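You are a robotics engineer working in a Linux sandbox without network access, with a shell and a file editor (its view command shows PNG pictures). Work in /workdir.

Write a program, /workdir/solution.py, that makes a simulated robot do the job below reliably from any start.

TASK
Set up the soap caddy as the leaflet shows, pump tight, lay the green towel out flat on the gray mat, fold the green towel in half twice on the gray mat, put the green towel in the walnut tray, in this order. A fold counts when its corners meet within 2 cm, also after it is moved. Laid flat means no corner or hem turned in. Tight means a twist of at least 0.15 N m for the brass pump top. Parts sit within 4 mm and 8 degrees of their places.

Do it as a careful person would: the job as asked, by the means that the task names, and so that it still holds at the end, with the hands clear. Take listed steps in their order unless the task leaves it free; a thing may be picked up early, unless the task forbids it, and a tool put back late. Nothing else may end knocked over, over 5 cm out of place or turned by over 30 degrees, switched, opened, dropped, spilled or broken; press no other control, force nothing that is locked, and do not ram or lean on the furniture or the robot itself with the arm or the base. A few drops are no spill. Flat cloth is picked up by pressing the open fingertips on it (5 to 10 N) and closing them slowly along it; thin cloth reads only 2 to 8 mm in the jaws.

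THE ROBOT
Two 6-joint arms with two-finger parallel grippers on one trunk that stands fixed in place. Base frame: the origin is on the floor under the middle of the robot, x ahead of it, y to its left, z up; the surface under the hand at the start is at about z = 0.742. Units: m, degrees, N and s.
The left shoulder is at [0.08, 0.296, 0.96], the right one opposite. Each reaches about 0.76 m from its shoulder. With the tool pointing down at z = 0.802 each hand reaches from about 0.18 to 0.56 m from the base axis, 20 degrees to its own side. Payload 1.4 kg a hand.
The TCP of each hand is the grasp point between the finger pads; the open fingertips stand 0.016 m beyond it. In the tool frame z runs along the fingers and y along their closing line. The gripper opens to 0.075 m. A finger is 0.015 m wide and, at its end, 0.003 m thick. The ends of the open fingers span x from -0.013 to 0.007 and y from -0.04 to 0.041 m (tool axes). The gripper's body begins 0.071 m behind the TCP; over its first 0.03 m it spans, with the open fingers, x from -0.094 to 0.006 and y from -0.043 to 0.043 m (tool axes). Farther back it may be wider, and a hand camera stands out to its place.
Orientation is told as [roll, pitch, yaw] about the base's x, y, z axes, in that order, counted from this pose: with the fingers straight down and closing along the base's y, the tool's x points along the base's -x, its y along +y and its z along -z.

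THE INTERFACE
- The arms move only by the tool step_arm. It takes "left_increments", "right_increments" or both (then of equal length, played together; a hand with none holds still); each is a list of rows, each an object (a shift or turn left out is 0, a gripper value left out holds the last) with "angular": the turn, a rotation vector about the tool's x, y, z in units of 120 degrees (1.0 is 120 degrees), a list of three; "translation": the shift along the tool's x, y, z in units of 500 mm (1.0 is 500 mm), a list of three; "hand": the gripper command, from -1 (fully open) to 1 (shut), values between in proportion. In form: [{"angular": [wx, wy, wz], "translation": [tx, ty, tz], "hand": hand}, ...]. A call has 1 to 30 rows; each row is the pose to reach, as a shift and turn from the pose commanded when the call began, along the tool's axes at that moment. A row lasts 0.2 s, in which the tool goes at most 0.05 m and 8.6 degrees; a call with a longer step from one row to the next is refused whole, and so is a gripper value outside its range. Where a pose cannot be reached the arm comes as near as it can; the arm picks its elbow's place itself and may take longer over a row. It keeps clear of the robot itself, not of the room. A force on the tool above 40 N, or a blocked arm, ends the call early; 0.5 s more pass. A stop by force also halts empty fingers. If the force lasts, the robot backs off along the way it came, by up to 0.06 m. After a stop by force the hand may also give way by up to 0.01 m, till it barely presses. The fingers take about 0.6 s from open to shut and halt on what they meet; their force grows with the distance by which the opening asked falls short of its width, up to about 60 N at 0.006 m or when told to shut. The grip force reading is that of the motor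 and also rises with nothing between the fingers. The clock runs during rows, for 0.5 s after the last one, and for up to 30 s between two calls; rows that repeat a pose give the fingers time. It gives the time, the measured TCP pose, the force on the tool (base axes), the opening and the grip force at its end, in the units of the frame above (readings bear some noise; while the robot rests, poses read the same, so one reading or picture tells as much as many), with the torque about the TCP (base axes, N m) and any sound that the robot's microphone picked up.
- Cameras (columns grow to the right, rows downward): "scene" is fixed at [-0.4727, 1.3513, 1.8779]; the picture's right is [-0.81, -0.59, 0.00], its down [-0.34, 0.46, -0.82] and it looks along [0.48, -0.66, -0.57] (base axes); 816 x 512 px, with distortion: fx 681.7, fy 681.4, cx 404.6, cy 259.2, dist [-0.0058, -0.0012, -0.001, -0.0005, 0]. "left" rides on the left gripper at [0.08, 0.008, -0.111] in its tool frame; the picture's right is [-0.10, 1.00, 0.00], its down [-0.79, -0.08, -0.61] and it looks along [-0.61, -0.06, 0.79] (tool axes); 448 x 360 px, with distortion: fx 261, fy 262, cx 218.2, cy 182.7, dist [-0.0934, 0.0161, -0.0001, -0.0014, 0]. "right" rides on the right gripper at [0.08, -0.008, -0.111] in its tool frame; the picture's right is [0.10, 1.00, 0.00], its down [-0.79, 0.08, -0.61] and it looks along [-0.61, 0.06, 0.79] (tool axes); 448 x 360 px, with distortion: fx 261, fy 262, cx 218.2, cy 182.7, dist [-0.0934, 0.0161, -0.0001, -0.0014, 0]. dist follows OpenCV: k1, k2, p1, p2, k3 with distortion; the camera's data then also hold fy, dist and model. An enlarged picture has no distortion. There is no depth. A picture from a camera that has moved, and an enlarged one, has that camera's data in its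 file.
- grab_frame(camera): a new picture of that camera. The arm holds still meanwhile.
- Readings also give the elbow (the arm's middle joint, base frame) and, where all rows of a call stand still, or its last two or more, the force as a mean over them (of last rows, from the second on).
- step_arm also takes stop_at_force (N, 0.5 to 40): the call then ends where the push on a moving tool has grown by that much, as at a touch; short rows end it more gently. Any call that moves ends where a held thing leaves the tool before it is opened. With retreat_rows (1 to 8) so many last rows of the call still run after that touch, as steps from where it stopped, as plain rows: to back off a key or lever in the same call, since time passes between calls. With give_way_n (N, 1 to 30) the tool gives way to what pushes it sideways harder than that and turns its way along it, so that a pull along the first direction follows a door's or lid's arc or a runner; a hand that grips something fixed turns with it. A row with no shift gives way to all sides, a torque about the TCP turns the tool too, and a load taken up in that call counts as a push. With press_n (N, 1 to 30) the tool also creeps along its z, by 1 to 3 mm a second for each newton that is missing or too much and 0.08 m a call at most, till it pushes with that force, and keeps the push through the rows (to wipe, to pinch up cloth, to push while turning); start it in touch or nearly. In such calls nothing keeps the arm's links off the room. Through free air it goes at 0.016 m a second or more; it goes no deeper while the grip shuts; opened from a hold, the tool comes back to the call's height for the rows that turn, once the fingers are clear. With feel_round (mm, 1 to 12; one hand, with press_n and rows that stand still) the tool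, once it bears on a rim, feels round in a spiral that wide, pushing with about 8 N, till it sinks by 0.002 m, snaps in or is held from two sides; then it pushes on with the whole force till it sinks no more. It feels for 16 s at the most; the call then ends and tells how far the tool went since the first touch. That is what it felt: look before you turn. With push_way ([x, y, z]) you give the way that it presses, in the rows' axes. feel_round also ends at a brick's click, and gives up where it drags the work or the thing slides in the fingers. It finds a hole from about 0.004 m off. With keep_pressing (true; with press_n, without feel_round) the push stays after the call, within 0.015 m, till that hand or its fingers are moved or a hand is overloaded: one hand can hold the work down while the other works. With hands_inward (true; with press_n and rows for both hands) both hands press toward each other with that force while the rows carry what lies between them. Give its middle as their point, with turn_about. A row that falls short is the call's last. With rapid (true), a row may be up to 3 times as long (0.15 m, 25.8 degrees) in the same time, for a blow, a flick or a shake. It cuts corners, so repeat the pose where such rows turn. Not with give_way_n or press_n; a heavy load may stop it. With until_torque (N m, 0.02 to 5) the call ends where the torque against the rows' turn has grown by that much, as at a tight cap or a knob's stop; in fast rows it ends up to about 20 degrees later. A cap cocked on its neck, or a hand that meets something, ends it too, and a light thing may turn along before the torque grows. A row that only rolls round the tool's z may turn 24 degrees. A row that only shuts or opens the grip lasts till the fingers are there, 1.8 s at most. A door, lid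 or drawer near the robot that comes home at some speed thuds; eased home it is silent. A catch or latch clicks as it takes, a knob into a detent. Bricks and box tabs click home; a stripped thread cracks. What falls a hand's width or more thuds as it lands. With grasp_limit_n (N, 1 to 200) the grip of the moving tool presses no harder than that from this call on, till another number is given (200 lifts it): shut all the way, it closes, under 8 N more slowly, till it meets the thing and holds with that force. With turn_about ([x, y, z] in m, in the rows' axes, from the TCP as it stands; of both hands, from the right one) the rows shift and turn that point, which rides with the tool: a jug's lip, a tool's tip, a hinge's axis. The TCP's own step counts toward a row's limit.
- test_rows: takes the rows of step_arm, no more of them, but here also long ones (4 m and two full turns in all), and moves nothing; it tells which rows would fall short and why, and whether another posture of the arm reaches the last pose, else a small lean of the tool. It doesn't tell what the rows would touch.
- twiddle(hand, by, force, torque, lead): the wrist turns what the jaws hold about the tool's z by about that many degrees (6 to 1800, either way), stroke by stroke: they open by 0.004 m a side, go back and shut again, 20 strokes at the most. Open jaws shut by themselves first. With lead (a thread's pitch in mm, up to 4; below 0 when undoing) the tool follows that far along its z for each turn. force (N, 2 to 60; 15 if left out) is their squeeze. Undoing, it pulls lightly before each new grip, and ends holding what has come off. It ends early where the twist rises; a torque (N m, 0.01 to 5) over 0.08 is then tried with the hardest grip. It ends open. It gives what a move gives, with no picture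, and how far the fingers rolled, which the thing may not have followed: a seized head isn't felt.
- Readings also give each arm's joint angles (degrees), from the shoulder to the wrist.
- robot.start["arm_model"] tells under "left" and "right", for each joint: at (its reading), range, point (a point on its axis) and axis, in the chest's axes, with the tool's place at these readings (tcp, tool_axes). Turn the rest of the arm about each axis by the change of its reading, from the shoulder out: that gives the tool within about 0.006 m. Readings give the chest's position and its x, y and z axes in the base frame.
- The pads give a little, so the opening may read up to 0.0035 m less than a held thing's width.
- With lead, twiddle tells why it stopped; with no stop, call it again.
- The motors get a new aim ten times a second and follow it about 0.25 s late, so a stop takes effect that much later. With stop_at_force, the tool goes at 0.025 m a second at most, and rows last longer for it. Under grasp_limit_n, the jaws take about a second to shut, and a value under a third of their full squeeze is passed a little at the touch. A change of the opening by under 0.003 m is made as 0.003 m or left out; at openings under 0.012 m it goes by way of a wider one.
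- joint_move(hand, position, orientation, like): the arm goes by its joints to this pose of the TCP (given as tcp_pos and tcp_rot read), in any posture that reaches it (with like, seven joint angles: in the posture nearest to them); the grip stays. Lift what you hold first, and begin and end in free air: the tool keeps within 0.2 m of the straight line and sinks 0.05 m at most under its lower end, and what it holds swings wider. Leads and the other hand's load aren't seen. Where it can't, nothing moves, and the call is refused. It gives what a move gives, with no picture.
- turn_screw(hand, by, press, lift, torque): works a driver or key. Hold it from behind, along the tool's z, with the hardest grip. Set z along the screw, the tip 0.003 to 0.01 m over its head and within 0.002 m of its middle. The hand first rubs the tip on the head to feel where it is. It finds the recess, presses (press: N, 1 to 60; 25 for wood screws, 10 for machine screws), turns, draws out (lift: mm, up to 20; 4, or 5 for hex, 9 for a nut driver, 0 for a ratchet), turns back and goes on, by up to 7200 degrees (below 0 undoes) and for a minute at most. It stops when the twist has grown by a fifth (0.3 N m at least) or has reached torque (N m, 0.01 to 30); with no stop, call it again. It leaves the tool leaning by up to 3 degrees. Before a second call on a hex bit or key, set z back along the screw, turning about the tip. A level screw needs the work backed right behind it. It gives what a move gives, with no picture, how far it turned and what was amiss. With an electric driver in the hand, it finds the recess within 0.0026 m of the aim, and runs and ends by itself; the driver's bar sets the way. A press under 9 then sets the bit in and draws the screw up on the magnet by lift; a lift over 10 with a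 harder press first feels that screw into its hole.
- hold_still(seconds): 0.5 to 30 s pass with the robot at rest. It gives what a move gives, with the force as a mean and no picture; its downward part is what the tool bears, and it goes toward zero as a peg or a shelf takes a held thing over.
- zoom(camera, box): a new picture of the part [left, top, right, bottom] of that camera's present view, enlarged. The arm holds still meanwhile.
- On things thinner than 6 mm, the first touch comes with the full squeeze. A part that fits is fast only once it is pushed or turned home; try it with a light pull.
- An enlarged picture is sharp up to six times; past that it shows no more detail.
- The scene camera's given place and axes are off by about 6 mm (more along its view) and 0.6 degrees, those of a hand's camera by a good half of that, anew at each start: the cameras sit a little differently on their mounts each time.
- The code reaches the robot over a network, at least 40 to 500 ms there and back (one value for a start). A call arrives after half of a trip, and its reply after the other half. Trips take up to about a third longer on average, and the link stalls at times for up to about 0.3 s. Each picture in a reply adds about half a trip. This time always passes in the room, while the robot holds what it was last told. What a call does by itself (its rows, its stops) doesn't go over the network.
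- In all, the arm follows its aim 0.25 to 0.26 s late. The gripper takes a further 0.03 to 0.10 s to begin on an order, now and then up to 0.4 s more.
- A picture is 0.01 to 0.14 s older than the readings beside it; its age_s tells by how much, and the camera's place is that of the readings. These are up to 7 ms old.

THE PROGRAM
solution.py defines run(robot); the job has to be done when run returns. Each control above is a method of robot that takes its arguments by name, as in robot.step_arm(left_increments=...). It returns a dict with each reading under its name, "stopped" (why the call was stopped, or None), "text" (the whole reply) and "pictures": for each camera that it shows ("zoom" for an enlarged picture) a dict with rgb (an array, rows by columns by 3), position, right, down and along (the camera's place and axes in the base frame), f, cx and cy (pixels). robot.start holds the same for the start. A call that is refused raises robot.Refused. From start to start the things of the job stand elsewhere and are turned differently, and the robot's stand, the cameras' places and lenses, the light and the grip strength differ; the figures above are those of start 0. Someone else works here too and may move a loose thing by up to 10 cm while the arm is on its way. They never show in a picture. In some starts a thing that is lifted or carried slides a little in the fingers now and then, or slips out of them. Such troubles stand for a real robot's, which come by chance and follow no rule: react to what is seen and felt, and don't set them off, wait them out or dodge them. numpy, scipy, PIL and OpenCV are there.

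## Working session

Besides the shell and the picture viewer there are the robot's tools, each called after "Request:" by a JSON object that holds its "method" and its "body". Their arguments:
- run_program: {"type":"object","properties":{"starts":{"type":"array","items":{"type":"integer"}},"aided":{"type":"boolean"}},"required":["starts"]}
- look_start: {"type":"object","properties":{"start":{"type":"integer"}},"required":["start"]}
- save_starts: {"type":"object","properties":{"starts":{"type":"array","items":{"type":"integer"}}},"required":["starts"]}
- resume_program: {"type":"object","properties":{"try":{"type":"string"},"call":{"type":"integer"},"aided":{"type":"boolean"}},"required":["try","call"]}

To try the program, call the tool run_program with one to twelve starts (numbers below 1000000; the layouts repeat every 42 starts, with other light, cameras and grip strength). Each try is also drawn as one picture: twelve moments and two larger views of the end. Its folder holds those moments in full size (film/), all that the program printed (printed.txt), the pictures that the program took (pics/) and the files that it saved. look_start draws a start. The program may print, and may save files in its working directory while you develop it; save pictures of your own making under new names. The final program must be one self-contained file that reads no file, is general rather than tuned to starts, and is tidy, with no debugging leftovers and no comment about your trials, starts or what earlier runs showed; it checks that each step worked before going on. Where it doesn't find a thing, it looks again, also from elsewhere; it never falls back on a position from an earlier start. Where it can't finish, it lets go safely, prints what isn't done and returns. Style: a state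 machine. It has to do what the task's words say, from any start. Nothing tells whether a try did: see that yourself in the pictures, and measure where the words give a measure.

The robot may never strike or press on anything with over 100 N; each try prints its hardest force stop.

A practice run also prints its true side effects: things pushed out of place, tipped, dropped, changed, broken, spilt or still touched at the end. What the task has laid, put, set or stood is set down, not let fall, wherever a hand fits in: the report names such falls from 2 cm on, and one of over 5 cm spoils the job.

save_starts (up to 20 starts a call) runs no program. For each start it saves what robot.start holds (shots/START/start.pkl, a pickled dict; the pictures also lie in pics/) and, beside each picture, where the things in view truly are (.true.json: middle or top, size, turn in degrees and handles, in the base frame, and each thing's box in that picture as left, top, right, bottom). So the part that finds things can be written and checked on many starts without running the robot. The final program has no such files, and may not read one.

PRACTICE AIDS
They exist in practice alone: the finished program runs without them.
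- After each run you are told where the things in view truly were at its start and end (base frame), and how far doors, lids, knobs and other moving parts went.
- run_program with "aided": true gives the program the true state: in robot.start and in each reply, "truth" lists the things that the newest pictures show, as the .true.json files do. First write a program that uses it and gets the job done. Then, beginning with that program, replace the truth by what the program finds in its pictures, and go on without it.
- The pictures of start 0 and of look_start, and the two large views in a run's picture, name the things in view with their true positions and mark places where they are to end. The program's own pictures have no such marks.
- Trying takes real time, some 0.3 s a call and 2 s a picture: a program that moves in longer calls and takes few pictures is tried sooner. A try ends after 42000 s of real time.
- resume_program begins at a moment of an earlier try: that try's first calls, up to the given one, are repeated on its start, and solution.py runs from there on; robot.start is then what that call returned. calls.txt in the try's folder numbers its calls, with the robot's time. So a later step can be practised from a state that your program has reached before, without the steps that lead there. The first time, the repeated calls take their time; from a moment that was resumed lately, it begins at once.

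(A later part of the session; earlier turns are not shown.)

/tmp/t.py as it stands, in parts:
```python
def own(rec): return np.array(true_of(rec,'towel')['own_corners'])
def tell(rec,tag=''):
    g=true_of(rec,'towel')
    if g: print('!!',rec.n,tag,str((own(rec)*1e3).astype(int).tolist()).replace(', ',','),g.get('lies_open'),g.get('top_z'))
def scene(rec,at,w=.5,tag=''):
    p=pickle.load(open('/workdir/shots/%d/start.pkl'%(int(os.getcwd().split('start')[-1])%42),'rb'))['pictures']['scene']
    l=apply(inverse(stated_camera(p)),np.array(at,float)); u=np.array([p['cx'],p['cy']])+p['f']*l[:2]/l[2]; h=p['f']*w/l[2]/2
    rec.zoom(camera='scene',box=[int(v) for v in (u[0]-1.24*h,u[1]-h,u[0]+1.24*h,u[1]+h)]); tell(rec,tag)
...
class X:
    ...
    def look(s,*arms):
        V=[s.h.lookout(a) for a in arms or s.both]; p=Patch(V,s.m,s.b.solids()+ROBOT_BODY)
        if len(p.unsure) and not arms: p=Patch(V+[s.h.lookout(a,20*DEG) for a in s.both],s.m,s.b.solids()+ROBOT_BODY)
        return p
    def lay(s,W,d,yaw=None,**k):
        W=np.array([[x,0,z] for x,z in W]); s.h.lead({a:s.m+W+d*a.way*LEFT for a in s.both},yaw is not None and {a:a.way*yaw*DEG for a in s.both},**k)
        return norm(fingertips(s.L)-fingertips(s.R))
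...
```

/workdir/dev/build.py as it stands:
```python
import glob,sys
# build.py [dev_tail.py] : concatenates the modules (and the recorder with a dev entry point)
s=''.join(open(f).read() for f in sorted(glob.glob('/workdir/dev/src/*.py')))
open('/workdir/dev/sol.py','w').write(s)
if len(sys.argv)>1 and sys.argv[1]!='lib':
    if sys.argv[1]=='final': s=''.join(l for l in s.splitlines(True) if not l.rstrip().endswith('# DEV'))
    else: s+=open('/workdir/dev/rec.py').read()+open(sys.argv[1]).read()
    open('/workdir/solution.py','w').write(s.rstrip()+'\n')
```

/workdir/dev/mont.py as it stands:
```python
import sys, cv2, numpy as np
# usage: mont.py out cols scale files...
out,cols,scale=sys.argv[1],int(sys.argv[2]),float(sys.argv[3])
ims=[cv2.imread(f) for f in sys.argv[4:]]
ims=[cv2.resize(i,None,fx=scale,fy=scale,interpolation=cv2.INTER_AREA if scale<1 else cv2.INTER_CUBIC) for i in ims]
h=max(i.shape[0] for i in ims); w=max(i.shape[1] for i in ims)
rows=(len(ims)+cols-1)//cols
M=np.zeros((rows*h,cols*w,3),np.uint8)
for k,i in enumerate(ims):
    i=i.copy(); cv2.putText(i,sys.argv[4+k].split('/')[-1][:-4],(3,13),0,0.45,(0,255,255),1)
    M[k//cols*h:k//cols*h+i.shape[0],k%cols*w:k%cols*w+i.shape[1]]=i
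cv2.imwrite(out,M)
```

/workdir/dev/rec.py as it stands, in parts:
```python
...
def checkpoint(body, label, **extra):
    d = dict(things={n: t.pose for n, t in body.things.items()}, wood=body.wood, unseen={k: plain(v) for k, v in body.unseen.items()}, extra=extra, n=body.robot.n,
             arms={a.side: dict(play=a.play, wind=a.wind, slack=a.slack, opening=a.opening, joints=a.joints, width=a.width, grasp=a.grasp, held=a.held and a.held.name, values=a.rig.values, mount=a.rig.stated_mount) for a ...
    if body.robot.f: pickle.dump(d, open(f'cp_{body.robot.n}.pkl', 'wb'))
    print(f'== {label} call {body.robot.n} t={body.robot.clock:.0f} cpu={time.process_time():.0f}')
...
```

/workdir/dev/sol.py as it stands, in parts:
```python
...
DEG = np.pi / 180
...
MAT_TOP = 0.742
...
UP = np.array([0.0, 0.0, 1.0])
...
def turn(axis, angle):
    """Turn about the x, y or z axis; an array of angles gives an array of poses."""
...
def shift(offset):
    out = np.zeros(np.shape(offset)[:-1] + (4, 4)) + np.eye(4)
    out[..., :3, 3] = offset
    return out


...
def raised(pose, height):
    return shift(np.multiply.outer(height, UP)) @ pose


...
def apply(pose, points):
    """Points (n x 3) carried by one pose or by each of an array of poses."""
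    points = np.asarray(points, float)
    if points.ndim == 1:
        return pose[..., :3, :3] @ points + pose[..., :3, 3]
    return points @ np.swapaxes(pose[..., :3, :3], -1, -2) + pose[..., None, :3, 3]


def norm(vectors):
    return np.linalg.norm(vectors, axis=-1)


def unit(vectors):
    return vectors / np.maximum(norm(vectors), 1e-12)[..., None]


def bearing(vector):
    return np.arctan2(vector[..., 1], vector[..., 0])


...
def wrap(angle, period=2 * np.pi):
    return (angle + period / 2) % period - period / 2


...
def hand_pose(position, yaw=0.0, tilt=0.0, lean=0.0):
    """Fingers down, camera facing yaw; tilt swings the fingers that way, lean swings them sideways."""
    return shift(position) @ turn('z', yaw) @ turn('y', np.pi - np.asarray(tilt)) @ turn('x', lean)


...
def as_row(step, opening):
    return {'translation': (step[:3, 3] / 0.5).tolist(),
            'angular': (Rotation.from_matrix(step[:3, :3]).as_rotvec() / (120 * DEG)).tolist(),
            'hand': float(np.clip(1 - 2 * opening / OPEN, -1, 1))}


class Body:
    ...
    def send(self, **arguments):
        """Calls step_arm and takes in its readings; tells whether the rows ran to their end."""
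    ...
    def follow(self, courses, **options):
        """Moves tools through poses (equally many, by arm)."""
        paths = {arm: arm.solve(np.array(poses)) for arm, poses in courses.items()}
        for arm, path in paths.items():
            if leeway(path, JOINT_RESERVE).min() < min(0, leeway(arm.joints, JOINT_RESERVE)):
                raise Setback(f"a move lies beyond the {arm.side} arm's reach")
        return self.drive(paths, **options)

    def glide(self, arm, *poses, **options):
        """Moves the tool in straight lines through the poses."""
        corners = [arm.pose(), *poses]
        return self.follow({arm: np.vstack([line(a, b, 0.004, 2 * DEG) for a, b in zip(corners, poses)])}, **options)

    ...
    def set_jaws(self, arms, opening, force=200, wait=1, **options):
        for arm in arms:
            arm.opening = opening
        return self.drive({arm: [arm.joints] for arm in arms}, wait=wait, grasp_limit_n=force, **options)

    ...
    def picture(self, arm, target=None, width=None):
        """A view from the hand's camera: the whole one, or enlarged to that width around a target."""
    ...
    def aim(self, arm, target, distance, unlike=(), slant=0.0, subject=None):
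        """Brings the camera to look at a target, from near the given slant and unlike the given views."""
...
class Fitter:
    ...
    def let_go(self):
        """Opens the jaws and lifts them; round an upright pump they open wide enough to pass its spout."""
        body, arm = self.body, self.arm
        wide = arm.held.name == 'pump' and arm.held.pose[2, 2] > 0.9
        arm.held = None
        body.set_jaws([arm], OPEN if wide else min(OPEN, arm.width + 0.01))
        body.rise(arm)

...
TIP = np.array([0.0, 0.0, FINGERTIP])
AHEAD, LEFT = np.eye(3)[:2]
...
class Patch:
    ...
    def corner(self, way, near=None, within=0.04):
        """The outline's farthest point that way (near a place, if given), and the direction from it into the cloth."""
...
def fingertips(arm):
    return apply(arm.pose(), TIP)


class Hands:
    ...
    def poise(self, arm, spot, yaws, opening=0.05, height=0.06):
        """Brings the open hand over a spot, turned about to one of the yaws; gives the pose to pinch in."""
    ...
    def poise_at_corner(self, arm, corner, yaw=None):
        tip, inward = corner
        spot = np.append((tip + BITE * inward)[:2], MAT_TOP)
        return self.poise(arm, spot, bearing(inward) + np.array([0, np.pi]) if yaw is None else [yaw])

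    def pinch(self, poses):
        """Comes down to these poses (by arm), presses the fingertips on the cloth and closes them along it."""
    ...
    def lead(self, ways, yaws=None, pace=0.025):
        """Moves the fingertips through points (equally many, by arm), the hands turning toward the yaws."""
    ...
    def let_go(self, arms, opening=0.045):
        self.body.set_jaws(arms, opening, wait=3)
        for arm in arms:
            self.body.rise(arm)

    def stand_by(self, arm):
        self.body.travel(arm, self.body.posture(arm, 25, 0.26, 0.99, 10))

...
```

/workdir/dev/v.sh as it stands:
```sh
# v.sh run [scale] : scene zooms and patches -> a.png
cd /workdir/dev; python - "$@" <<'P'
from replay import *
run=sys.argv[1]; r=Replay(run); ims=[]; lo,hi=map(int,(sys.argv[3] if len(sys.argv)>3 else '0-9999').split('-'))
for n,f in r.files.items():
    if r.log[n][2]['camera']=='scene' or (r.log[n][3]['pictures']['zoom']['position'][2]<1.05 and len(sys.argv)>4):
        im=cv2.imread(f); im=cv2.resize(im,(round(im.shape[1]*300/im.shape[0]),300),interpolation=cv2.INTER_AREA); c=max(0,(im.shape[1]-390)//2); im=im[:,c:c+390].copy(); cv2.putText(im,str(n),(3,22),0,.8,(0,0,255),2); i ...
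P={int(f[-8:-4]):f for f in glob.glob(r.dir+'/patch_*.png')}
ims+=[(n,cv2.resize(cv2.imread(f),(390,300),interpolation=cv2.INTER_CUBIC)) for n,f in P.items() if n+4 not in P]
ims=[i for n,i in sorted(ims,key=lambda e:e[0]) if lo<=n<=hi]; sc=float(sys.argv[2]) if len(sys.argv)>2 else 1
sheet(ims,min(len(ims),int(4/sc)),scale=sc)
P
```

Request:
{"method": "resume_program", "body": {"try": "033_start0", "call": 156, "aided": true}}

```text
start 0: the program ran to its end; ended at 307 s after 10 calls; force stops 0; side effects: guest towel is still touched; picture: runs/038_start0/film.png
truly, at the start (base frame, m): square soap bottle middle [0.246, 0.501, 0.785], turned -20.0 degrees; votive candle middle [0.324, 0.486, 0.765], turned -176.0 degrees; soap dish middle [0.208, 0.345, 0.749], turned -14.0 degrees; guest soap middle [0.222, 0.265, 0.751], turned 6.0 degrees; brass pump top middle [0.443, 0.532, 0.755], turned -149.0 degrees; green towel middle [0.533, -0.331, 0.759], its own corners [[0.515, -0.233, 0.743], [0.481, -0.344, 0.743], [0.479, -0.415, 0.763], [0.588, -0.232, 0.743]], 34% lying open; gray mat top [0.355, 0.005, 0.742], turned -90.0 degrees; walnut tray top [0.293, -0.38, 0.746], turned -101.0 degrees; marble soap caddy middle [0.35, 0.31, 0.751], turned -90.0 degrees; pump stand middle [0.399, 0.433, 0.76], turned -90.0 degrees; soap caddy leaflet middle [0.685, 0.189, 0.873], turned -96.0 degrees; walnut tray middle [0.293, -0.38, 0.751], turned -101.0 degrees
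truly, at the end (base frame, m): square soap bottle middle [0.246, 0.501, 0.785], turned -20.0 degrees; votive candle middle [0.324, 0.486, 0.765], turned -176.0 degrees; soap dish middle [0.208, 0.345, 0.749], turned -14.0 degrees; guest soap middle [0.222, 0.265, 0.751], turned 6.0 degrees; brass pump top middle [0.443, 0.532, 0.755], turned -149.0 degrees; green towel middle [0.365, 0.01, 0.747], its own corners [[0.262, 0.19, 0.747], [0.233, -0.164, 0.745], [0.492, -0.165, 0.746], [0.43, 0.183, 0.763]], 88% lying open; gray mat top [0.355, 0.005, 0.742], turned -90.0 degrees; walnut tray top [0.293, -0.38, 0.746], turned -101.0 degrees; marble soap caddy middle [0.35, 0.31, 0.751], turned -90.0 degrees; soap caddy leaflet middle [0.685, 0.189, 0.873], turned -96.0 degrees; walnut tray middle [0.293, -0.38, 0.751], turned -101.0 degrees; pump stand middle [0.399, 0.433, 0.76], turned -90.0 degrees
!! 165 pinched [[269,192,747],[231,-164,745],[487,-179,743],[489,176,743]] 0.95 0.759
EXC Setback('the towel is not in the jaws') [('lay', 2153), ('lead', 1934)]
```

```bash
cd /workdir/dev; export OMP_NUM_THREADS=1; sh v.sh 038_start0 0.8 161-999 z; grep pinch ../runs/038_start0/out.txt | grep -v '!!'
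```

```text
pinch left [486.9 154.9 742. ] 0.5 [-90.   0.   0.]
pinch right [ 476.1 -161.6  742. ] 0.5 [90.  0.  0.]
 pinched 0.0049 [3.4 1.9 6.9]
 pinched 0.0009 [ 3.7 -2.6  3.1]Traceback (most recent call last):
  File "<stdin>", line 9, in <module>
  File "/workdir/dev/replay.py", line 44, in sheet
    h=max(i.shape[0] for i in ims); w=max(i.shape[1] for i in ims); M=np.zeros((-(-len(ims)//cols)*h,cols*w,3),np.uint8)
ValueError: max() iterable argument is empty
```

View /workdir/dev/a.png

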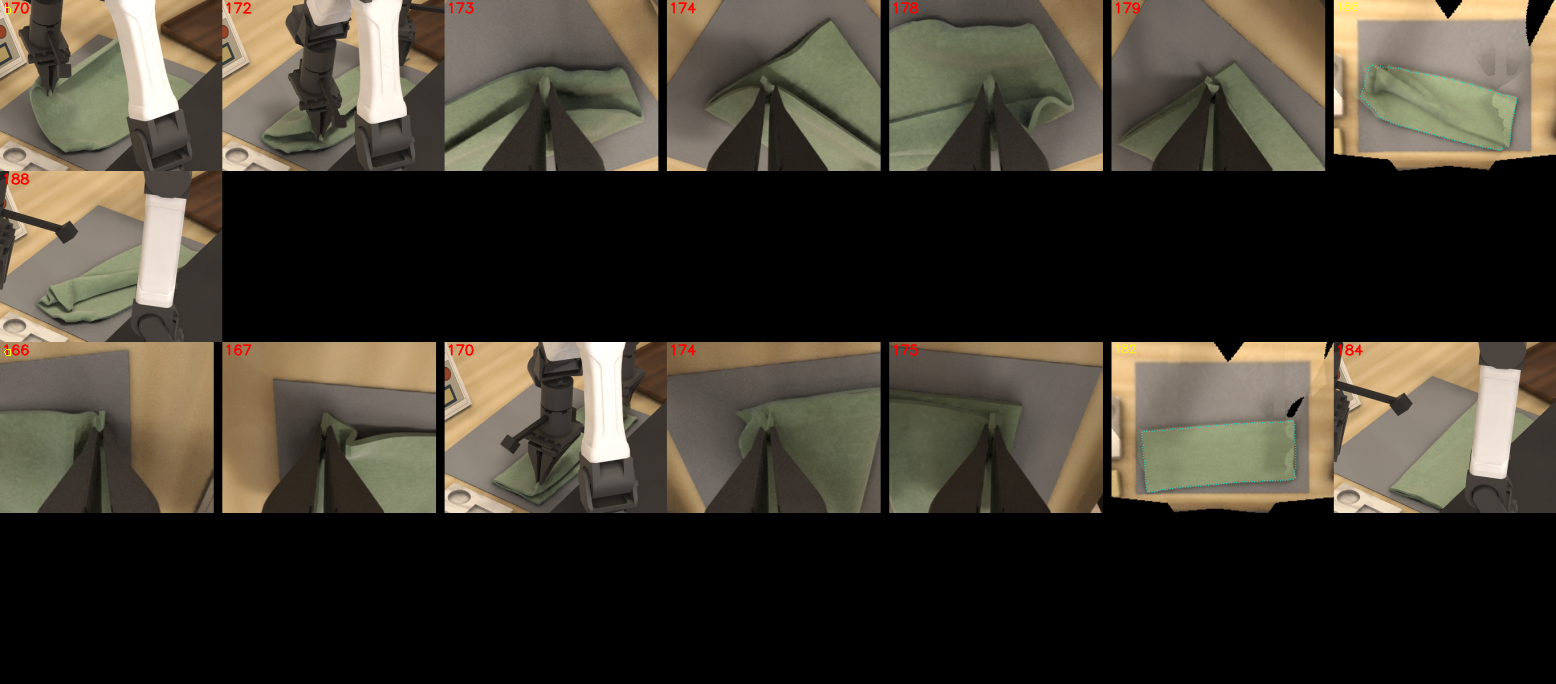

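```bash
cd /workdir/dev; export OMP_NUM_THREADS=1; cat > t_c.py <<'E'
def main(rec):
    x=X(rec,'033_start0/cp_156.pkl'); h,m,b=x.h,x.m,x.b; b.picture(x.L)
    for bite,op,press,rows in ((.03,.04,5,8),(.04,.05,5,8),(.035,.07,5,8),(.05,.04,5,8),(.03,.04,9,4),(.04,.05,2,4),(.04,.05,5,2)):
        c=own(rec); ends={x.L:c[3],x.R:c[2]}; u=unit((c[3]-c[2])*[1,1,0]); n=np.cross(u,UP)
        P={a:h.poise(a,np.append((ends[a]-(bite-op/2)*n-.018*a.way*u)[:2],MAT_TOP),[bearing(-a.way*u)],op,.04) for a in x.both}
        for z in (.015,0): b.follow({a:[raised(P[a],z)] for a in P},pace=.01)
        t0=rec.clock; z0=[fingertips(a)[2]-MAT_TOP for a in P]
        if not b.send(**{f'{a.side}_increments':[as_row(np.eye(4),op*min(1,k/rows)) for k in range(rows+3,-2,-1)] for a in P},press_n=press): b.set_jaws(P,0.,wait=3)
        for a in P: a.opening=0.
        t=rec.clock-t0; w=np.array([a.width for a in P]); d=own(rec); z0+=[fingertips(a)[2]-MAT_TOP for a in P]
        for a in P: b.picture(a,fingertips(a)+.01*a.way*u,.07)
        b.follow({a:[raised(P[a],.035)] for a in P},pace=.01); e=own(rec)
        print('!!',bite,op,press,rows,'t',round(t),'z',np.array(z0)*1e3,'w',w*1e3,np.array([a.width for a in P])*1e3,'drag',(d-c)[:2,0]*1e3,'corner',(e[3]-fingertips(x.L))*1e3,(e[2]-fingertips(x.R))*1e3)
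        back=(m[0]+.11-(c[2]+c[3])[0]/2)*AHEAD
        b.follow({a:[raised(P[a],.008)] for a in P},pace=.01); h.let_go(x.both,.04)
        c=own(rec)
        if c[:2,0].mean()>m[0]-.1:
            p=x.look(); near={a:p.corner(unit(-AHEAD+a.way*LEFT)) for a in x.both}; h.pinch({a:h.poise_at_corner(a,near[a],-a.way*35*DEG) for a in x.both})
            x.lay([(-.1,.04),(-.135,.02)],.155); x.lay([(-.135,.008)],.155); h.let_go(x.both); tell(rec,'pulled')
E
cat x.py x2.py t_c.py > /tmp/t.py; python build.py /tmp/t.py
```

```text
(no output)
```

Request:
{"method": "resume_program", "body": {"try": "033_start0", "call": 156, "aided": true}}

```text
start 0: the program ran to its end; ended at 556 s after 140 calls; force stops 0; side effects: none; picture: runs/039_start0/film.png
truly, at the start (base frame, m): square soap bottle middle [0.246, 0.501, 0.785], turned -20.0 degrees; votive candle middle [0.324, 0.486, 0.765], turned -176.0 degrees; soap dish middle [0.208, 0.345, 0.749], turned -14.0 degrees; guest soap middle [0.222, 0.265, 0.751], turned 6.0 degrees; brass pump top middle [0.443, 0.532, 0.755], turned -149.0 degrees; green towel middle [0.533, -0.331, 0.759], its own corners [[0.515, -0.233, 0.743], [0.481, -0.344, 0.743], [0.479, -0.415, 0.763], [0.588, -0.232, 0.743]], 34% lying open; gray mat top [0.355, 0.005, 0.742], turned -90.0 degrees; walnut tray top [0.293, -0.38, 0.746], turned -101.0 degrees; marble soap caddy middle [0.35, 0.31, 0.751], turned -90.0 degrees; pump stand middle [0.399, 0.433, 0.76], turned -90.0 degrees; soap caddy leaflet middle [0.685, 0.189, 0.873], turned -96.0 degrees; walnut tray middle [0.293, -0.38, 0.751], turned -101.0 degrees
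truly, at the end (base frame, m): square soap bottle middle [0.246, 0.501, 0.785], turned -20.0 degrees; votive candle middle [0.324, 0.486, 0.765], turned -176.0 degrees; soap dish middle [0.208, 0.345, 0.749], turned -14.0 degrees; guest soap middle [0.222, 0.265, 0.751], turned 6.0 degrees; brass pump top middle [0.443, 0.532, 0.755], turned -149.0 degrees; green towel middle [0.336, 0.004, 0.745], its own corners [[0.205, 0.18, 0.747], [0.201, -0.162, 0.745], [0.454, -0.179, 0.747], [0.46, 0.176, 0.746]], 98% lying open; gray mat top [0.355, 0.005, 0.742], turned -90.0 degrees; walnut tray top [0.293, -0.38, 0.746], turned -101.0 degrees; marble soap caddy middle [0.35, 0.31, 0.751], turned -90.0 degrees; walnut tray middle [0.293, -0.38, 0.751], turned -101.0 degrees; pump stand middle [0.399, 0.433, 0.76], turned -90.0 degrees
!! 0.03 0.04 5 8 t 5 z [5.3 3.5 4.1 2.4] w [3.7 3.7] [3.7 3.7] drag [17. 15.] corner [-1.5 14.1 -2.7] [ -1.2 -13.7   0.9]
!! 0.04 0.05 5 8 t 15 z [5.  3.4 3.9 3.2] w [6.1 6.5] [5.8 4.1] drag [11. 19.] corner [-1.4 13.9 -2.8] [ -1.5 -14.3  -0.9]
!! 199 pulled [[208,182,747],[197,-161,745],[452,-180,746],[460,176,745]] 0.98 0.752
!! 0.035 0.07 5 8 t 5 z [5.1 3.4 4.  2.4] w [3.9 4.3] [3.7 4.3] drag [28. 28.] corner [-1.1 11.5 -0.7] [ -2.2 -13.5   0.6]
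!! 0.05 0.04 5 8 t 8 z [5.5 4.1 4.7 3. ] w [4.4 3.7] [4.4 3.7] drag [17. 16.] corner [ 18.   10.6 -14.9] [ 11.2 -14.6 -13.1]
!! 0.03 0.04 9 4 t 8 z [5.5 3.5 3.3 2.6] w [3.9 8.2] [3.9 8. ] drag [ 7. 11.] corner [-1.  17.5 -4.1] [ -1.8 -17.5  -0.9]
!! 253 pulled [[208,182,745],[197,-164,745],[452,-179,746],[461,179,745]] 0.99 0.751
!! 0.04 0.05 2 4 t 9 z [4.4 3.1 9.6 5.4] w [4.3 4.6] [4.1 4.3] drag [24. 25.] corner [-1.1 10.8 -3.5] [ -2.1 -13.3   1.6]
!! 0.04 0.05 5 2 t 12 z [5.8 3.6 4.1 3.1] w [7. 7.] [4.1 4.3] drag [15. 18.] corner [-1.  14.1 -2.9] [ -2.2 -13.    1. ]
!! 296 pulled [[205,180,747],[201,-162,745],[454,-179,747],[460,176,746]] 0.98 0.751
```

```bash
cd /workdir/dev; export OMP_NUM_THREADS=1; rm a.png; sh v.sh 039_start0 0.5 0-999 z
```

```text
(no output)
```

View /workdir/dev/a.png

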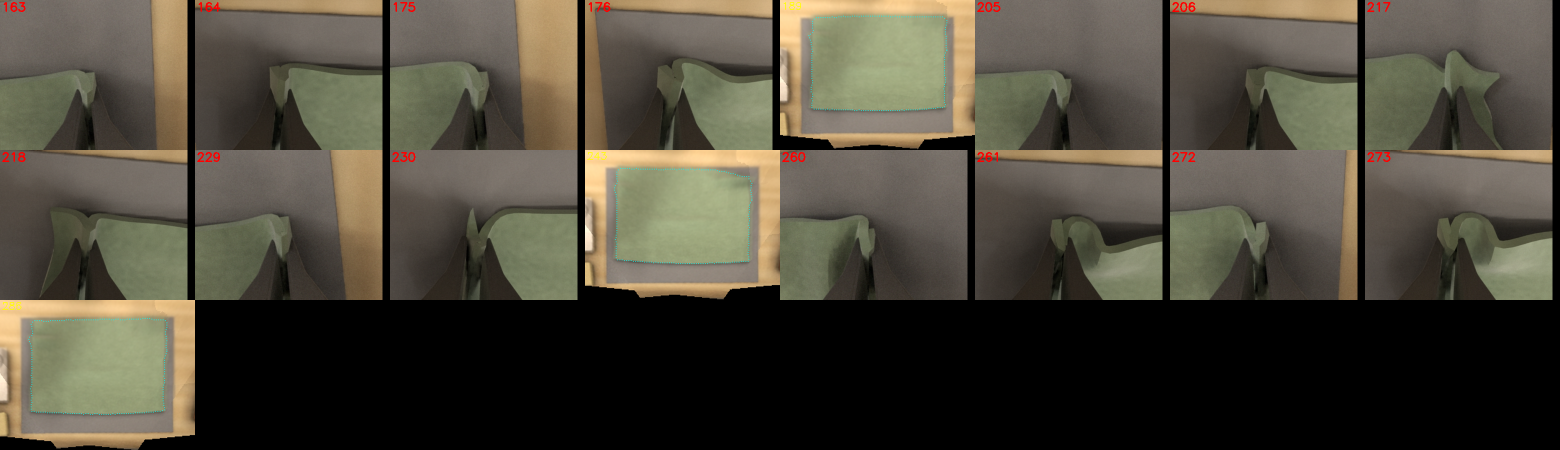

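```bash
cd /workdir/dev; export OMP_NUM_THREADS=1
cat > t_c.py <<'E'
def main(rec):
    x=X(rec,'033_start0/cp_156.pkl'); h,m,b=x.h,x.m,x.b
    p=x.look(); far={a:p.corner(unit(AHEAD+a.way*LEFT)) for a in x.both}; near={a:p.corner(unit(-AHEAD+a.way*LEFT)) for a in x.both}
    h.pinch({a:h.poise(a,np.append((far[a][0]-.012*AHEAD-.02*a.way*LEFT)[:2],MAT_TOP),[-a.way*90*DEG],.04) for a in x.both}); tell(rec,'pinched')
    ln=norm(fingertips(x.L)-fingertips(x.R))
    x.lay([(.08,.05),(0,.09)],ln/2,pace=.015);x.lay([(-.04,.065),(-.06,.045)],ln/2,pace=.015); tell(rec,'back')
    c=own(rec); G={x.L:fingertips(x.L)*[0,1,1]+(c[0]+.035)*AHEAD,x.R:fingertips(x.R)*[0,1,1]+(c[1]+.035)*AHEAD}
    for z in (.03,.02):
        h.lead({a:[np.append(G[a][:2],MAT_TOP+z)] for a in x.both},pace=.01)
    tell(rec,'over'); h.let_go(x.both,.03); p=x.look(); checkpoint(b,'fold1'); tell(rec,'fold1')
    c=own(rec); h.stand_by(x.L); a=x.R
    s=(p.corner(unit(AHEAD-LEFT))[0]+p.corner(unit(-AHEAD-LEFT))[0])/2; e=(p.corner(unit(AHEAD+LEFT))[0]+p.corner(unit(-AHEAD+LEFT))[0])/2; s[2]=e[2]=MAT_TOP; u=unit(e-s)
    h.pinch({a:h.poise(a,s+.012*u,[bearing(u)-np.pi/2],.055)}); b.picture(a); tell(rec,'pinched')
    h.lead({a:[s+f*u+z*UP for f,z in ((.06,.07),(.17,.135))]},pace=.015); scene(rec,m,.35,'up')
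    h.lead({a:[e-f*u+z*UP for f,z in ((.1,.09),(.05,.045))]},pace=.015); h.lead({a:[e-.05*u+.032*UP]},pace=.01); b.picture(a); scene(rec,m,.35,'over')
    h.let_go([a],.04); p=x.look(); checkpoint(b,'fold2')
    h.stand_by(x.L); scene(rec,m,.35,'fold2')
    b.aim(x.L,p.middle,.22,slant=55*DEG); b.picture(x.L,p.middle,.2)
E
cat x.py x2.py t_c.py > /tmp/t.py; python build.py /tmp/t.py
```

```text
(no output)
```

Request:
{"method": "resume_program", "body": {"try": "033_start0", "call": 156, "aided": true}}

```text
start 0: the program ran to its end; ended at 363 s after 42 calls; force stops 0; side effects: none; picture: runs/040_start0/film.png
truly, at the start (base frame, m): square soap bottle middle [0.246, 0.501, 0.785], turned -20.0 degrees; votive candle middle [0.324, 0.486, 0.765], turned -176.0 degrees; soap dish middle [0.208, 0.345, 0.749], turned -14.0 degrees; guest soap middle [0.222, 0.265, 0.751], turned 6.0 degrees; brass pump top middle [0.443, 0.532, 0.755], turned -149.0 degrees; green towel middle [0.533, -0.331, 0.759], its own corners [[0.515, -0.233, 0.743], [0.481, -0.344, 0.743], [0.479, -0.415, 0.763], [0.588, -0.232, 0.743]], 34% lying open; gray mat top [0.355, 0.005, 0.742], turned -90.0 degrees; walnut tray top [0.293, -0.38, 0.746], turned -101.0 degrees; marble soap caddy middle [0.35, 0.31, 0.751], turned -90.0 degrees; pump stand middle [0.399, 0.433, 0.76], turned -90.0 degrees; soap caddy leaflet middle [0.685, 0.189, 0.873], turned -96.0 degrees; walnut tray middle [0.293, -0.38, 0.751], turned -101.0 degrees
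truly, at the end (base frame, m): square soap bottle middle [0.246, 0.501, 0.785], turned -20.0 degrees; votive candle middle [0.324, 0.486, 0.765], turned -176.0 degrees; soap dish middle [0.208, 0.345, 0.749], turned -14.0 degrees; guest soap middle [0.222, 0.265, 0.751], turned 6.0 degrees; brass pump top middle [0.443, 0.532, 0.755], turned -149.0 degrees; green towel middle [0.304, 0.087, 0.754], its own corners [[0.249, 0.176, 0.746], [0.245, 0.164, 0.767], [0.246, 0.177, 0.76], [0.242, 0.173, 0.751]], 26% lying open; gray mat top [0.355, 0.005, 0.742], turned -90.0 degrees; walnut tray top [0.293, -0.38, 0.746], turned -101.0 degrees; marble soap caddy middle [0.35, 0.31, 0.751], turned -90.0 degrees; pump stand middle [0.399, 0.433, 0.76], turned -90.0 degrees; walnut tray middle [0.293, -0.38, 0.751], turned -101.0 degrees; soap caddy leaflet middle [0.685, 0.189, 0.873], turned -96.0 degrees
!! 165 pinched [[253,185,747],[239,-173,745],[467,-178,755],[478,174,745]] 0.94 0.761
!! 167 back [[248,185,747],[239,-173,745],[293,-172,797],[296,182,786]] 0.51 0.802
!! 169 over [[248,185,747],[238,-174,745],[271,-171,772],[281,182,760]] 0.5 0.776
!! 176 fold1 [[248,185,747],[238,-174,745],[235,-170,752],[242,181,757]] 0.52 0.757
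!! 182 pinched [[249,176,746],[249,-182,745],[247,-178,771],[243,173,757]] 0.49 0.771
!! 184 up [[249,176,746],[264,-43,862],[245,-16,887],[243,173,757]] 0.32 0.887
!! 188 over [[249,176,747],[254,103,781],[245,147,794],[243,173,757]] 0.26 0.796
!! 196 fold2 [[249,176,746],[245,164,767],[246,177,760],[242,173,751]] 0.26 0.774
```

```bash
cd /workdir/dev; export OMP_NUM_THREADS=1; rm a.png; sh v.sh 040_start0 0.8 161-999 z; grep pinch ../runs/040_start0/out.txt | grep -v '!!'
```

```text
pinch left [479.2 157.5 742. ] 0.5 [-90.   0.   0.]
pinch right [ 470.1 -166.6  742. ] 0.5 [90.  0.  0.]
 pinched 0.0049 [-0.   0.9  4.1]
 pinched 0.0048 [-0.3 -0.8  3.2]
pinch right [ 304.4 -159.2  742. ] 0.1 [-1.  0.  0.]
 pinched 0.0083 [0.7 8.7 3.6]
```

View /workdir/dev/a.png

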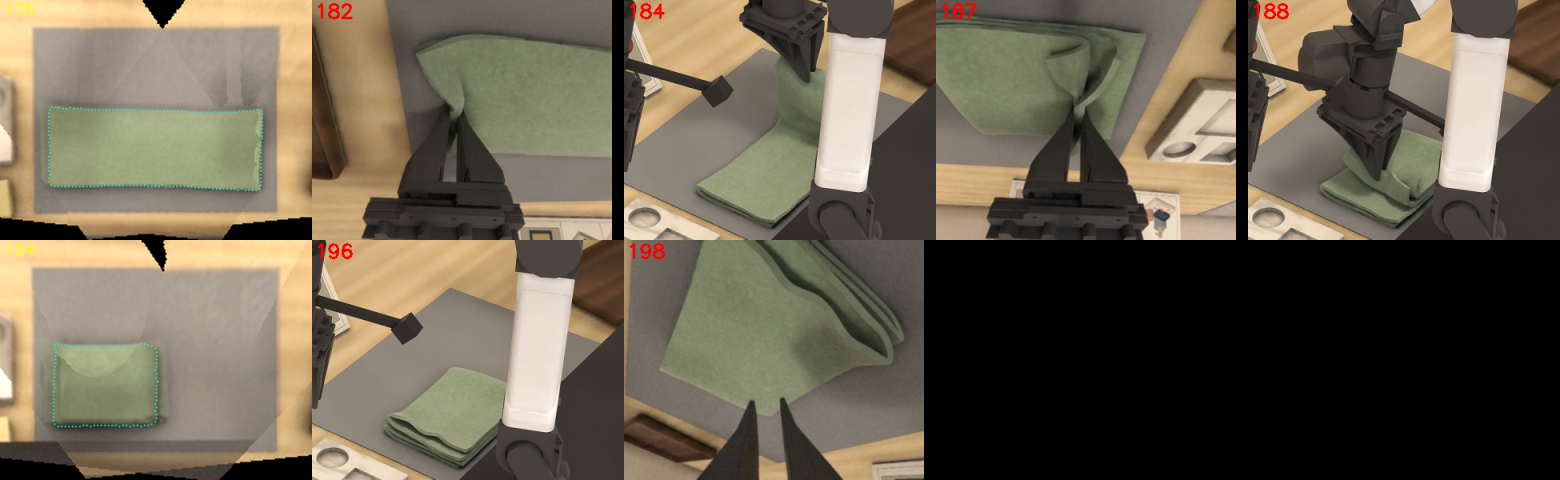

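```bash
cd /workdir/dev; export OMP_NUM_THREADS=1
cat > t_c.py <<'E'
def main(rec):
    x=X(rec,'040_start0/cp_176.pkl'); h,m,b=x.h,x.m,x.b; p=x.look(); a=x.L; h.stand_by(x.R)
    e=(p.corner(unit(AHEAD-LEFT))[0]+p.corner(unit(-AHEAD-LEFT))[0])/2; s=(p.corner(unit(AHEAD+LEFT))[0]+p.corner(unit(-AHEAD+LEFT))[0])/2; s[2]=e[2]=MAT_TOP; u=unit(e-s)
    h.pinch({a:h.poise(a,s+.012*u,[bearing(u)+np.pi/2],.055)}); tell(rec,'pinched')
    h.lead({a:[s+f*u+z*UP for f,z in ((.06,.07),(.17,.135))]},pace=.015)
    h.lead({a:[e-f*u+z*UP for f,z in ((.1,.09),(.05,.045))]},pace=.015); h.lead({a:[e-.048*u+.032*UP]},pace=.01); tell(rec,'over')
    h.let_go([a],.04); p=x.look(); h.stand_by(x.L); scene(rec,m,.35,'fold2'); checkpoint(b,'fold2')
    a=x.R; T=b.things['tray'].pose; t=T[:3,3]+.006*UP; w=-T[:3,1]*np.sign(T[1,1])
    h.pinch({a:h.poise(a,e-.022*u,[bearing(u)+np.pi/2],.075)}); b.picture(a); scene(rec,e,.25,'pinched')
    h.lead({a:[e-f*u+z*UP for f,z in ((.04,.08),(.08,.2))]},pace=.015); scene(rec,e+.1*UP,.3,'up')
    h.lead({a:[t+f*w+z*UP for f,z in ((-.06,.2),(-.06,.14),(-.01,.1),(.03,.05))]},{a:bearing(w)+np.pi/2},pace=.015); scene(rec,t,.3,'in')
    h.lead({a:[t+.045*w+.015*UP]},pace=.01); tell(rec,'down'); h.let_go([a],.065); h.stand_by(a); scene(rec,t,.3,'tray')
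E
cat x.py x2.py t_c.py > /tmp/t.py; python build.py /tmp/t.py
```

```text
(no output)
```

Request:
{"method": "resume_program", "body": {"try": "040_start0", "call": 176, "aided": true}}

```text
start 0: the program ran to its end; ended at 385 s after 35 calls; force stops 0; side effects: none; picture: runs/041_start0/film.png
truly, at the start (base frame, m): square soap bottle middle [0.246, 0.501, 0.785], turned -20.0 degrees; votive candle middle [0.324, 0.486, 0.765], turned -176.0 degrees; soap dish middle [0.208, 0.345, 0.749], turned -14.0 degrees; guest soap middle [0.222, 0.265, 0.751], turned 6.0 degrees; brass pump top middle [0.443, 0.532, 0.755], turned -149.0 degrees; green towel middle [0.533, -0.331, 0.759], its own corners [[0.515, -0.233, 0.743], [0.481, -0.344, 0.743], [0.479, -0.415, 0.763], [0.588, -0.232, 0.743]], 34% lying open; gray mat top [0.355, 0.005, 0.742], turned -90.0 degrees; walnut tray top [0.293, -0.38, 0.746], turned -101.0 degrees; marble soap caddy middle [0.35, 0.31, 0.751], turned -90.0 degrees; pump stand middle [0.399, 0.433, 0.76], turned -90.0 degrees; soap caddy leaflet middle [0.685, 0.189, 0.873], turned -96.0 degrees; walnut tray middle [0.293, -0.38, 0.751], turned -101.0 degrees
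truly, at the end (base frame, m): square soap bottle middle [0.246, 0.501, 0.785], turned -20.0 degrees; votive candle middle [0.324, 0.486, 0.765], turned -176.0 degrees; soap dish middle [0.208, 0.345, 0.749], turned -14.0 degrees; guest soap middle [0.222, 0.265, 0.751], turned 6.0 degrees; brass pump top middle [0.443, 0.532, 0.755], turned -149.0 degrees; green towel middle [0.299, -0.361, 0.761], its own corners [[0.223, -0.426, 0.77], [0.371, -0.362, 0.75], [0.215, -0.422, 0.754], [0.219, -0.438, 0.755]], 26% lying open; gray mat top [0.355, 0.005, 0.742], turned -90.0 degrees; walnut tray top [0.293, -0.38, 0.746], turned -101.0 degrees; walnut tray middle [0.293, -0.38, 0.751], turned -101.0 degrees; pump stand middle [0.399, 0.433, 0.76], turned -90.0 degrees; marble soap caddy middle [0.35, 0.31, 0.751], turned -90.0 degrees
!! 185 pinched [[268,189,751],[238,-163,745],[235,-159,751],[261,190,770]] 0.49 0.77
!! 188 over [[289,-74,776],[239,-163,745],[235,-160,750],[256,-94,793]] 0.26 0.793
!! 196 fold2 [[245,-153,763],[239,-163,745],[235,-159,750],[243,-169,754]] 0.27 0.773
!! 202 pinched [[264,-127,801],[241,-178,745],[251,-172,765],[268,-176,775]] 0.24 0.801
!! 204 up [[257,-69,962],[376,-112,790],[246,-115,939],[262,-119,959]] 0.11 0.962
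!! 206 in [[250,-379,838],[367,-374,749],[228,-431,805],[238,-430,831]] 0.21 0.838
!! 207 down [[258,-396,811],[366,-375,752],[227,-446,774],[237,-444,797]] 0.22 0.811
!! 211 tray [[223,-426,770],[371,-362,750],[215,-422,754],[219,-438,755]] 0.26 0.783
```

```bash
cd /workdir/dev; export OMP_NUM_THREADS=1; rm a.png; sh v.sh 041_start0 1 185-999 z; grep -E 'pinch|==' ../runs/041_start0/out.txt | grep -v '!!'
```

```text
pinch left [310.6 165.8 742. ] 0.1 [-1.  0.  0.]
 pinched 0.0071 [-1.4 -6.4  5.8]
== fold2 call 196 t=359 cpu=5
pinch right [ 305.  -149.6  742. ] 0.1 [-1.  0.  0.]
 pinched 0.0094 [ 2.3 10.4 10.2]
```

View /workdir/dev/a.png

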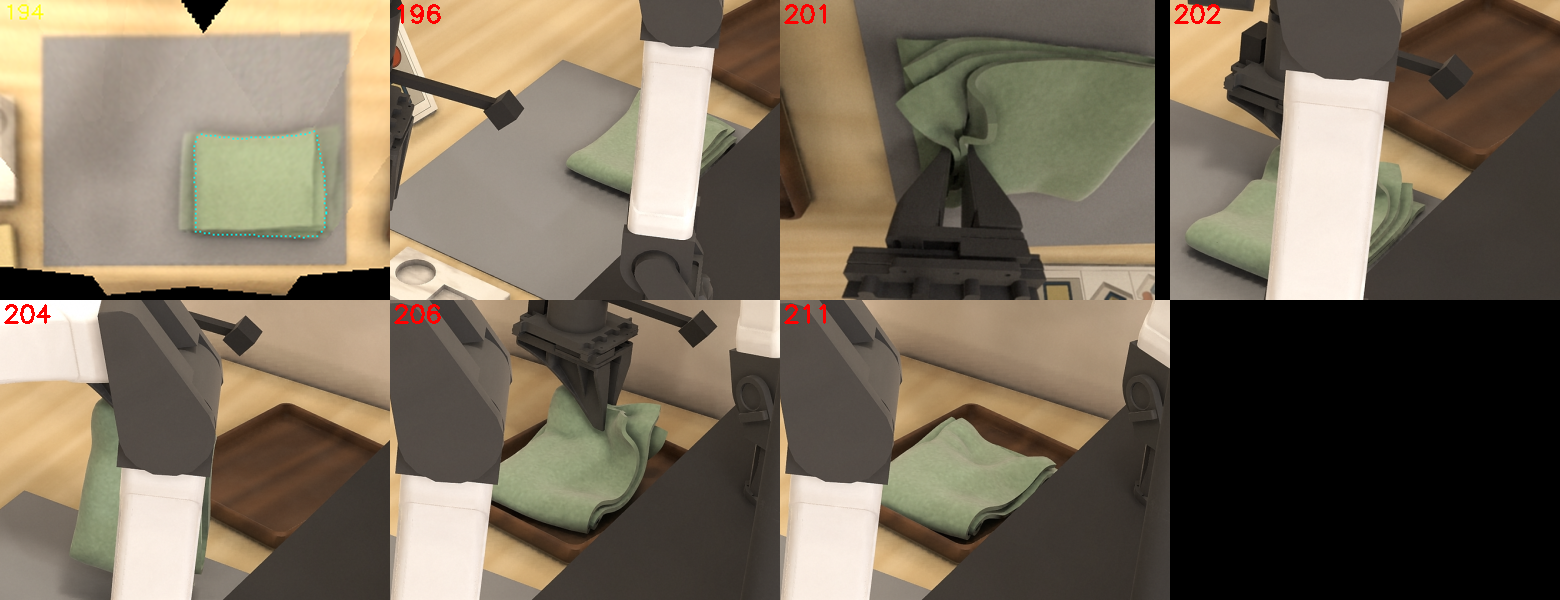

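```bash
cd /workdir/dev; export OMP_NUM_THREADS=1
cat > t_c.py <<'E'
def main(rec):
    x=X(rec,'041_start0/cp_196.pkl'); h,m,b=x.h,x.m,x.b; a=x.R
    v=int(os.path.basename(os.getcwd())[:3])-42
    T=b.things['tray'].pose; c=np.array([.306,-.073,MAT_TOP]); M=shift(T[:3,3]+.006*UP)@turn('z',wrap(bearing(T[:3,0]),np.pi))@shift(-c)
    if v==0: g=np.array([.30,-.137,MAT_TOP]); yaw=0; lean=-14*DEG; back=.02; L=.13
    if v==1: g=np.array([.241+.02,-.161+.02,MAT_TOP]); yaw=45*DEG; lean=0; back=0; L=.18
    if v==2: g=np.array([.371-.02,-.163+.02,MAT_TOP]); yaw=-45*DEG; lean=0; back=0; L=.18
    P=h.poise(a,g,[yaw],.075); P=raised(P@shift(TIP)@turn('x',lean)@shift(-TIP),.0375*abs(np.sin(lean))); print('!! tips',apply(P,[[0,.0375,.016],[0,-.0375,.016]]).ravel()*1e3)
    h.pinch({a:P}); b.picture(a); tell(rec,'pinched %.4f'%a.width); d=unit(g-c); Q=hand_pose(g,yaw)@shift(-TIP)
    at=lambda f,z:shift(-f*d+z*UP)@Q
    b.glide(a,at(.03,.07),at(.08,L+.05),pace=.015); b.aim(x.L,fingertips(a)-.08*UP,.3,slant=75*DEG); b.picture(x.L,fingertips(a)-.08*UP,.28); tell(rec,'up %.4f'%a.width); h.stand_by(x.L)
    b.glide(a,*[M@at(back+f*L,z*L) for f,z in ((.85,1+.05/L),(.85,1.05),(.45,.75),(.12,.35))],pace=.015)
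    b.glide(a,M@at(back,.01),pace=.01); tell(rec,'down'); h.let_go([a],.06); h.stand_by(a); scene(rec,T[:3,3],.25,'tray')
E
cat x.py x2.py t_c.py > /tmp/t.py; python build.py /tmp/t.py; sed -i "s/\['position'\]\[2\]<1.05 and/['position'][2]+(r.log[n][2]['box']==[0,0,448,360])*1<2.05 and/" v.sh
```

```text
(no output)
```

Request:
{"method": "resume_program", "body": {"try": "041_start0", "call": 196, "aided": true}}

```text
start 0: the program ran to its end; ended at 392 s after 15 calls; force stops 0; side effects: none; picture: runs/042_start0/film.png
truly, at the start (base frame, m): square soap bottle middle [0.246, 0.501, 0.785], turned -20.0 degrees; votive candle middle [0.324, 0.486, 0.765], turned -176.0 degrees; soap dish middle [0.208, 0.345, 0.749], turned -14.0 degrees; guest soap middle [0.222, 0.265, 0.751], turned 6.0 degrees; brass pump top middle [0.443, 0.532, 0.755], turned -149.0 degrees; green towel middle [0.533, -0.331, 0.759], its own corners [[0.515, -0.233, 0.743], [0.481, -0.344, 0.743], [0.479, -0.415, 0.763], [0.588, -0.232, 0.743]], 34% lying open; gray mat top [0.355, 0.005, 0.742], turned -90.0 degrees; walnut tray top [0.293, -0.38, 0.746], turned -101.0 degrees; marble soap caddy middle [0.35, 0.31, 0.751], turned -90.0 degrees; pump stand middle [0.399, 0.433, 0.76], turned -90.0 degrees; soap caddy leaflet middle [0.685, 0.189, 0.873], turned -96.0 degrees; walnut tray middle [0.293, -0.38, 0.751], turned -101.0 degrees
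truly, at the end (base frame, m): square soap bottle middle [0.246, 0.501, 0.785], turned -20.0 degrees; votive candle middle [0.324, 0.486, 0.765], turned -176.0 degrees; soap dish middle [0.208, 0.345, 0.749], turned -14.0 degrees; guest soap middle [0.222, 0.265, 0.751], turned 6.0 degrees; brass pump top middle [0.443, 0.532, 0.755], turned -149.0 degrees; green towel middle [0.292, -0.394, 0.76], its own corners [[0.213, -0.437, 0.767], [0.209, -0.465, 0.749], [0.207, -0.442, 0.752], [0.209, -0.458, 0.755]], 26% lying open; gray mat top [0.355, 0.005, 0.742], turned -90.0 degrees; walnut tray top [0.293, -0.38, 0.746], turned -101.0 degrees; walnut tray middle [0.293, -0.38, 0.751], turned -101.0 degrees; pump stand middle [0.399, 0.433, 0.76], turned -90.0 degrees; marble soap caddy middle [0.35, 0.31, 0.751], turned -90.0 degrees
!! tips [ 300.  -100.6  760.1  300.  -173.4  742. ]
!! 201 pinched 0.0134 [[254,-144,800],[260,-170,745],[251,-164,755],[264,-164,755]] 0.2 0.8
!! 204 up 0.0126 [[258,-54,950],[275,-100,909],[256,-79,919],[269,-83,918]] 0.08 0.951
!! 207 down [[237,-406,816],[238,-460,756],[223,-440,773],[237,-446,775]] 0.19 0.816
!! 211 tray [[213,-437,767],[209,-465,749],[207,-442,752],[209,-458,755]] 0.26 0.782
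```

Request:
{"method": "resume_program", "body": {"try": "041_start0", "call": 196, "aided": true}}

```text
start 0: the program ran to its end; ended at 394 s after 16 calls; force stops 0; side effects: none; picture: runs/043_start0/film.png
truly, at the start (base frame, m): square soap bottle middle [0.246, 0.501, 0.785], turned -20.0 degrees; votive candle middle [0.324, 0.486, 0.765], turned -176.0 degrees; soap dish middle [0.208, 0.345, 0.749], turned -14.0 degrees; guest soap middle [0.222, 0.265, 0.751], turned 6.0 degrees; brass pump top middle [0.443, 0.532, 0.755], turned -149.0 degrees; green towel middle [0.533, -0.331, 0.759], its own corners [[0.515, -0.233, 0.743], [0.481, -0.344, 0.743], [0.479, -0.415, 0.763], [0.588, -0.232, 0.743]], 34% lying open; gray mat top [0.355, 0.005, 0.742], turned -90.0 degrees; walnut tray top [0.293, -0.38, 0.746], turned -101.0 degrees; marble soap caddy middle [0.35, 0.31, 0.751], turned -90.0 degrees; pump stand middle [0.399, 0.433, 0.76], turned -90.0 degrees; soap caddy leaflet middle [0.685, 0.189, 0.873], turned -96.0 degrees; walnut tray middle [0.293, -0.38, 0.751], turned -101.0 degrees
truly, at the end (base frame, m): square soap bottle middle [0.246, 0.501, 0.785], turned -20.0 degrees; votive candle middle [0.324, 0.486, 0.765], turned -176.0 degrees; soap dish middle [0.208, 0.345, 0.749], turned -14.0 degrees; guest soap middle [0.222, 0.265, 0.751], turned 6.0 degrees; brass pump top middle [0.443, 0.532, 0.755], turned -149.0 degrees; green towel middle [0.308, -0.379, 0.765], its own corners [[0.218, -0.45, 0.778], [0.341, -0.417, 0.749], [0.213, -0.45, 0.766], [0.219, -0.464, 0.76]], 24% lying open; gray mat top [0.355, 0.005, 0.742], turned -90.0 degrees; walnut tray top [0.293, -0.38, 0.746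], turned -101.0 degrees; walnut tray middle [0.293, -0.38, 0.751], turned -101.0 degrees; pump stand middle [0.399, 0.433, 0.76], turned -90.0 degrees; marble soap caddy middle [0.35, 0.31, 0.751], turned -90.0 degrees
!! tips [ 234.5 -114.5  742.   287.5 -167.5  742. ]
!! 201 pinched 0.0107 [[248,-152,787],[237,-164,753],[239,-160,772],[250,-169,768]] 0.2 0.787
!! 204 up 0.0104 [[292,-80,1004],[323,-128,789],[283,-88,989],[294,-98,985]] 0.13 1.005
!! 208 down [[223,-442,797],[341,-417,749],[211,-447,780],[221,-459,778]] 0.21 0.797
!! 212 tray [[218,-450,778],[341,-417,749],[213,-450,766],[219,-464,760]] 0.24 0.793
```

Request:
{"method": "resume_program", "body": {"try": "041_start0", "call": 196, "aided": true}}

```text
start 0: the program ran to its end; ended at 394 s after 16 calls; force stops 0; side effects: none; picture: runs/044_start0/film.png
truly, at the start (base frame, m): square soap bottle middle [0.246, 0.501, 0.785], turned -20.0 degrees; votive candle middle [0.324, 0.486, 0.765], turned -176.0 degrees; soap dish middle [0.208, 0.345, 0.749], turned -14.0 degrees; guest soap middle [0.222, 0.265, 0.751], turned 6.0 degrees; brass pump top middle [0.443, 0.532, 0.755], turned -149.0 degrees; green towel middle [0.533, -0.331, 0.759], its own corners [[0.515, -0.233, 0.743], [0.481, -0.344, 0.743], [0.479, -0.415, 0.763], [0.588, -0.232, 0.743]], 34% lying open; gray mat top [0.355, 0.005, 0.742], turned -90.0 degrees; walnut tray top [0.293, -0.38, 0.746], turned -101.0 degrees; marble soap caddy middle [0.35, 0.31, 0.751], turned -90.0 degrees; pump stand middle [0.399, 0.433, 0.76], turned -90.0 degrees; soap caddy leaflet middle [0.685, 0.189, 0.873], turned -96.0 degrees; walnut tray middle [0.293, -0.38, 0.751], turned -101.0 degrees
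truly, at the end (base frame, m): square soap bottle middle [0.246, 0.501, 0.785], turned -20.0 degrees; votive candle middle [0.324, 0.486, 0.765], turned -176.0 degrees; soap dish middle [0.208, 0.345, 0.749], turned -14.0 degrees; guest soap middle [0.222, 0.265, 0.751], turned 6.0 degrees; brass pump top middle [0.443, 0.532, 0.755], turned -149.0 degrees; green towel middle [0.283, -0.397, 0.762], its own corners [[0.223, -0.464, 0.76], [0.295, -0.418, 0.748], [0.225, -0.469, 0.749], [0.23, -0.476, 0.75]], 24% lying open; gray mat top [0.355, 0.005, 0.742], turned -90.0 degrees; walnut tray top [0.293, -0.38, 0.746], turned -101.0 degrees; walnut tray middle [0.293, -0.38, 0.751], turned -101.0 degrees; pump stand middle [0.399, 0.433, 0.76], turned -90.0 degrees; marble soap caddy middle [0.35, 0.31, 0.751], turned -90.0 degrees
!! tips [ 377.5 -116.5  742.   324.5 -169.5  742. ]
!! 201 pinched 0.0100 [[257,-158,761],[259,-164,745],[257,-163,751],[269,-170,753]] 0.22 0.787
!! 204 up 0.0100 [[242,-98,933],[289,-81,877],[263,-88,899],[268,-98,913]] 0.12 0.999
!! 208 down [[240,-465,759],[296,-416,748],[246,-469,749],[252,-476,752]] 0.21 0.802
!! 212 tray [[223,-464,760],[295,-418,748],[225,-469,749],[230,-476,750]] 0.24 0.781
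```

```bash
cd /workdir/dev; export OMP_NUM_THREADS=1; for k in 2 3 4; do sh v.sh 04${k}_start0 0.8 0-999 z; cp a.png /tmp/p$k.png; done; python mont.py a.png 1 1 /tmp/p2.png /tmp/p3.png /tmp/p4.png
```

```text
(no output)
```

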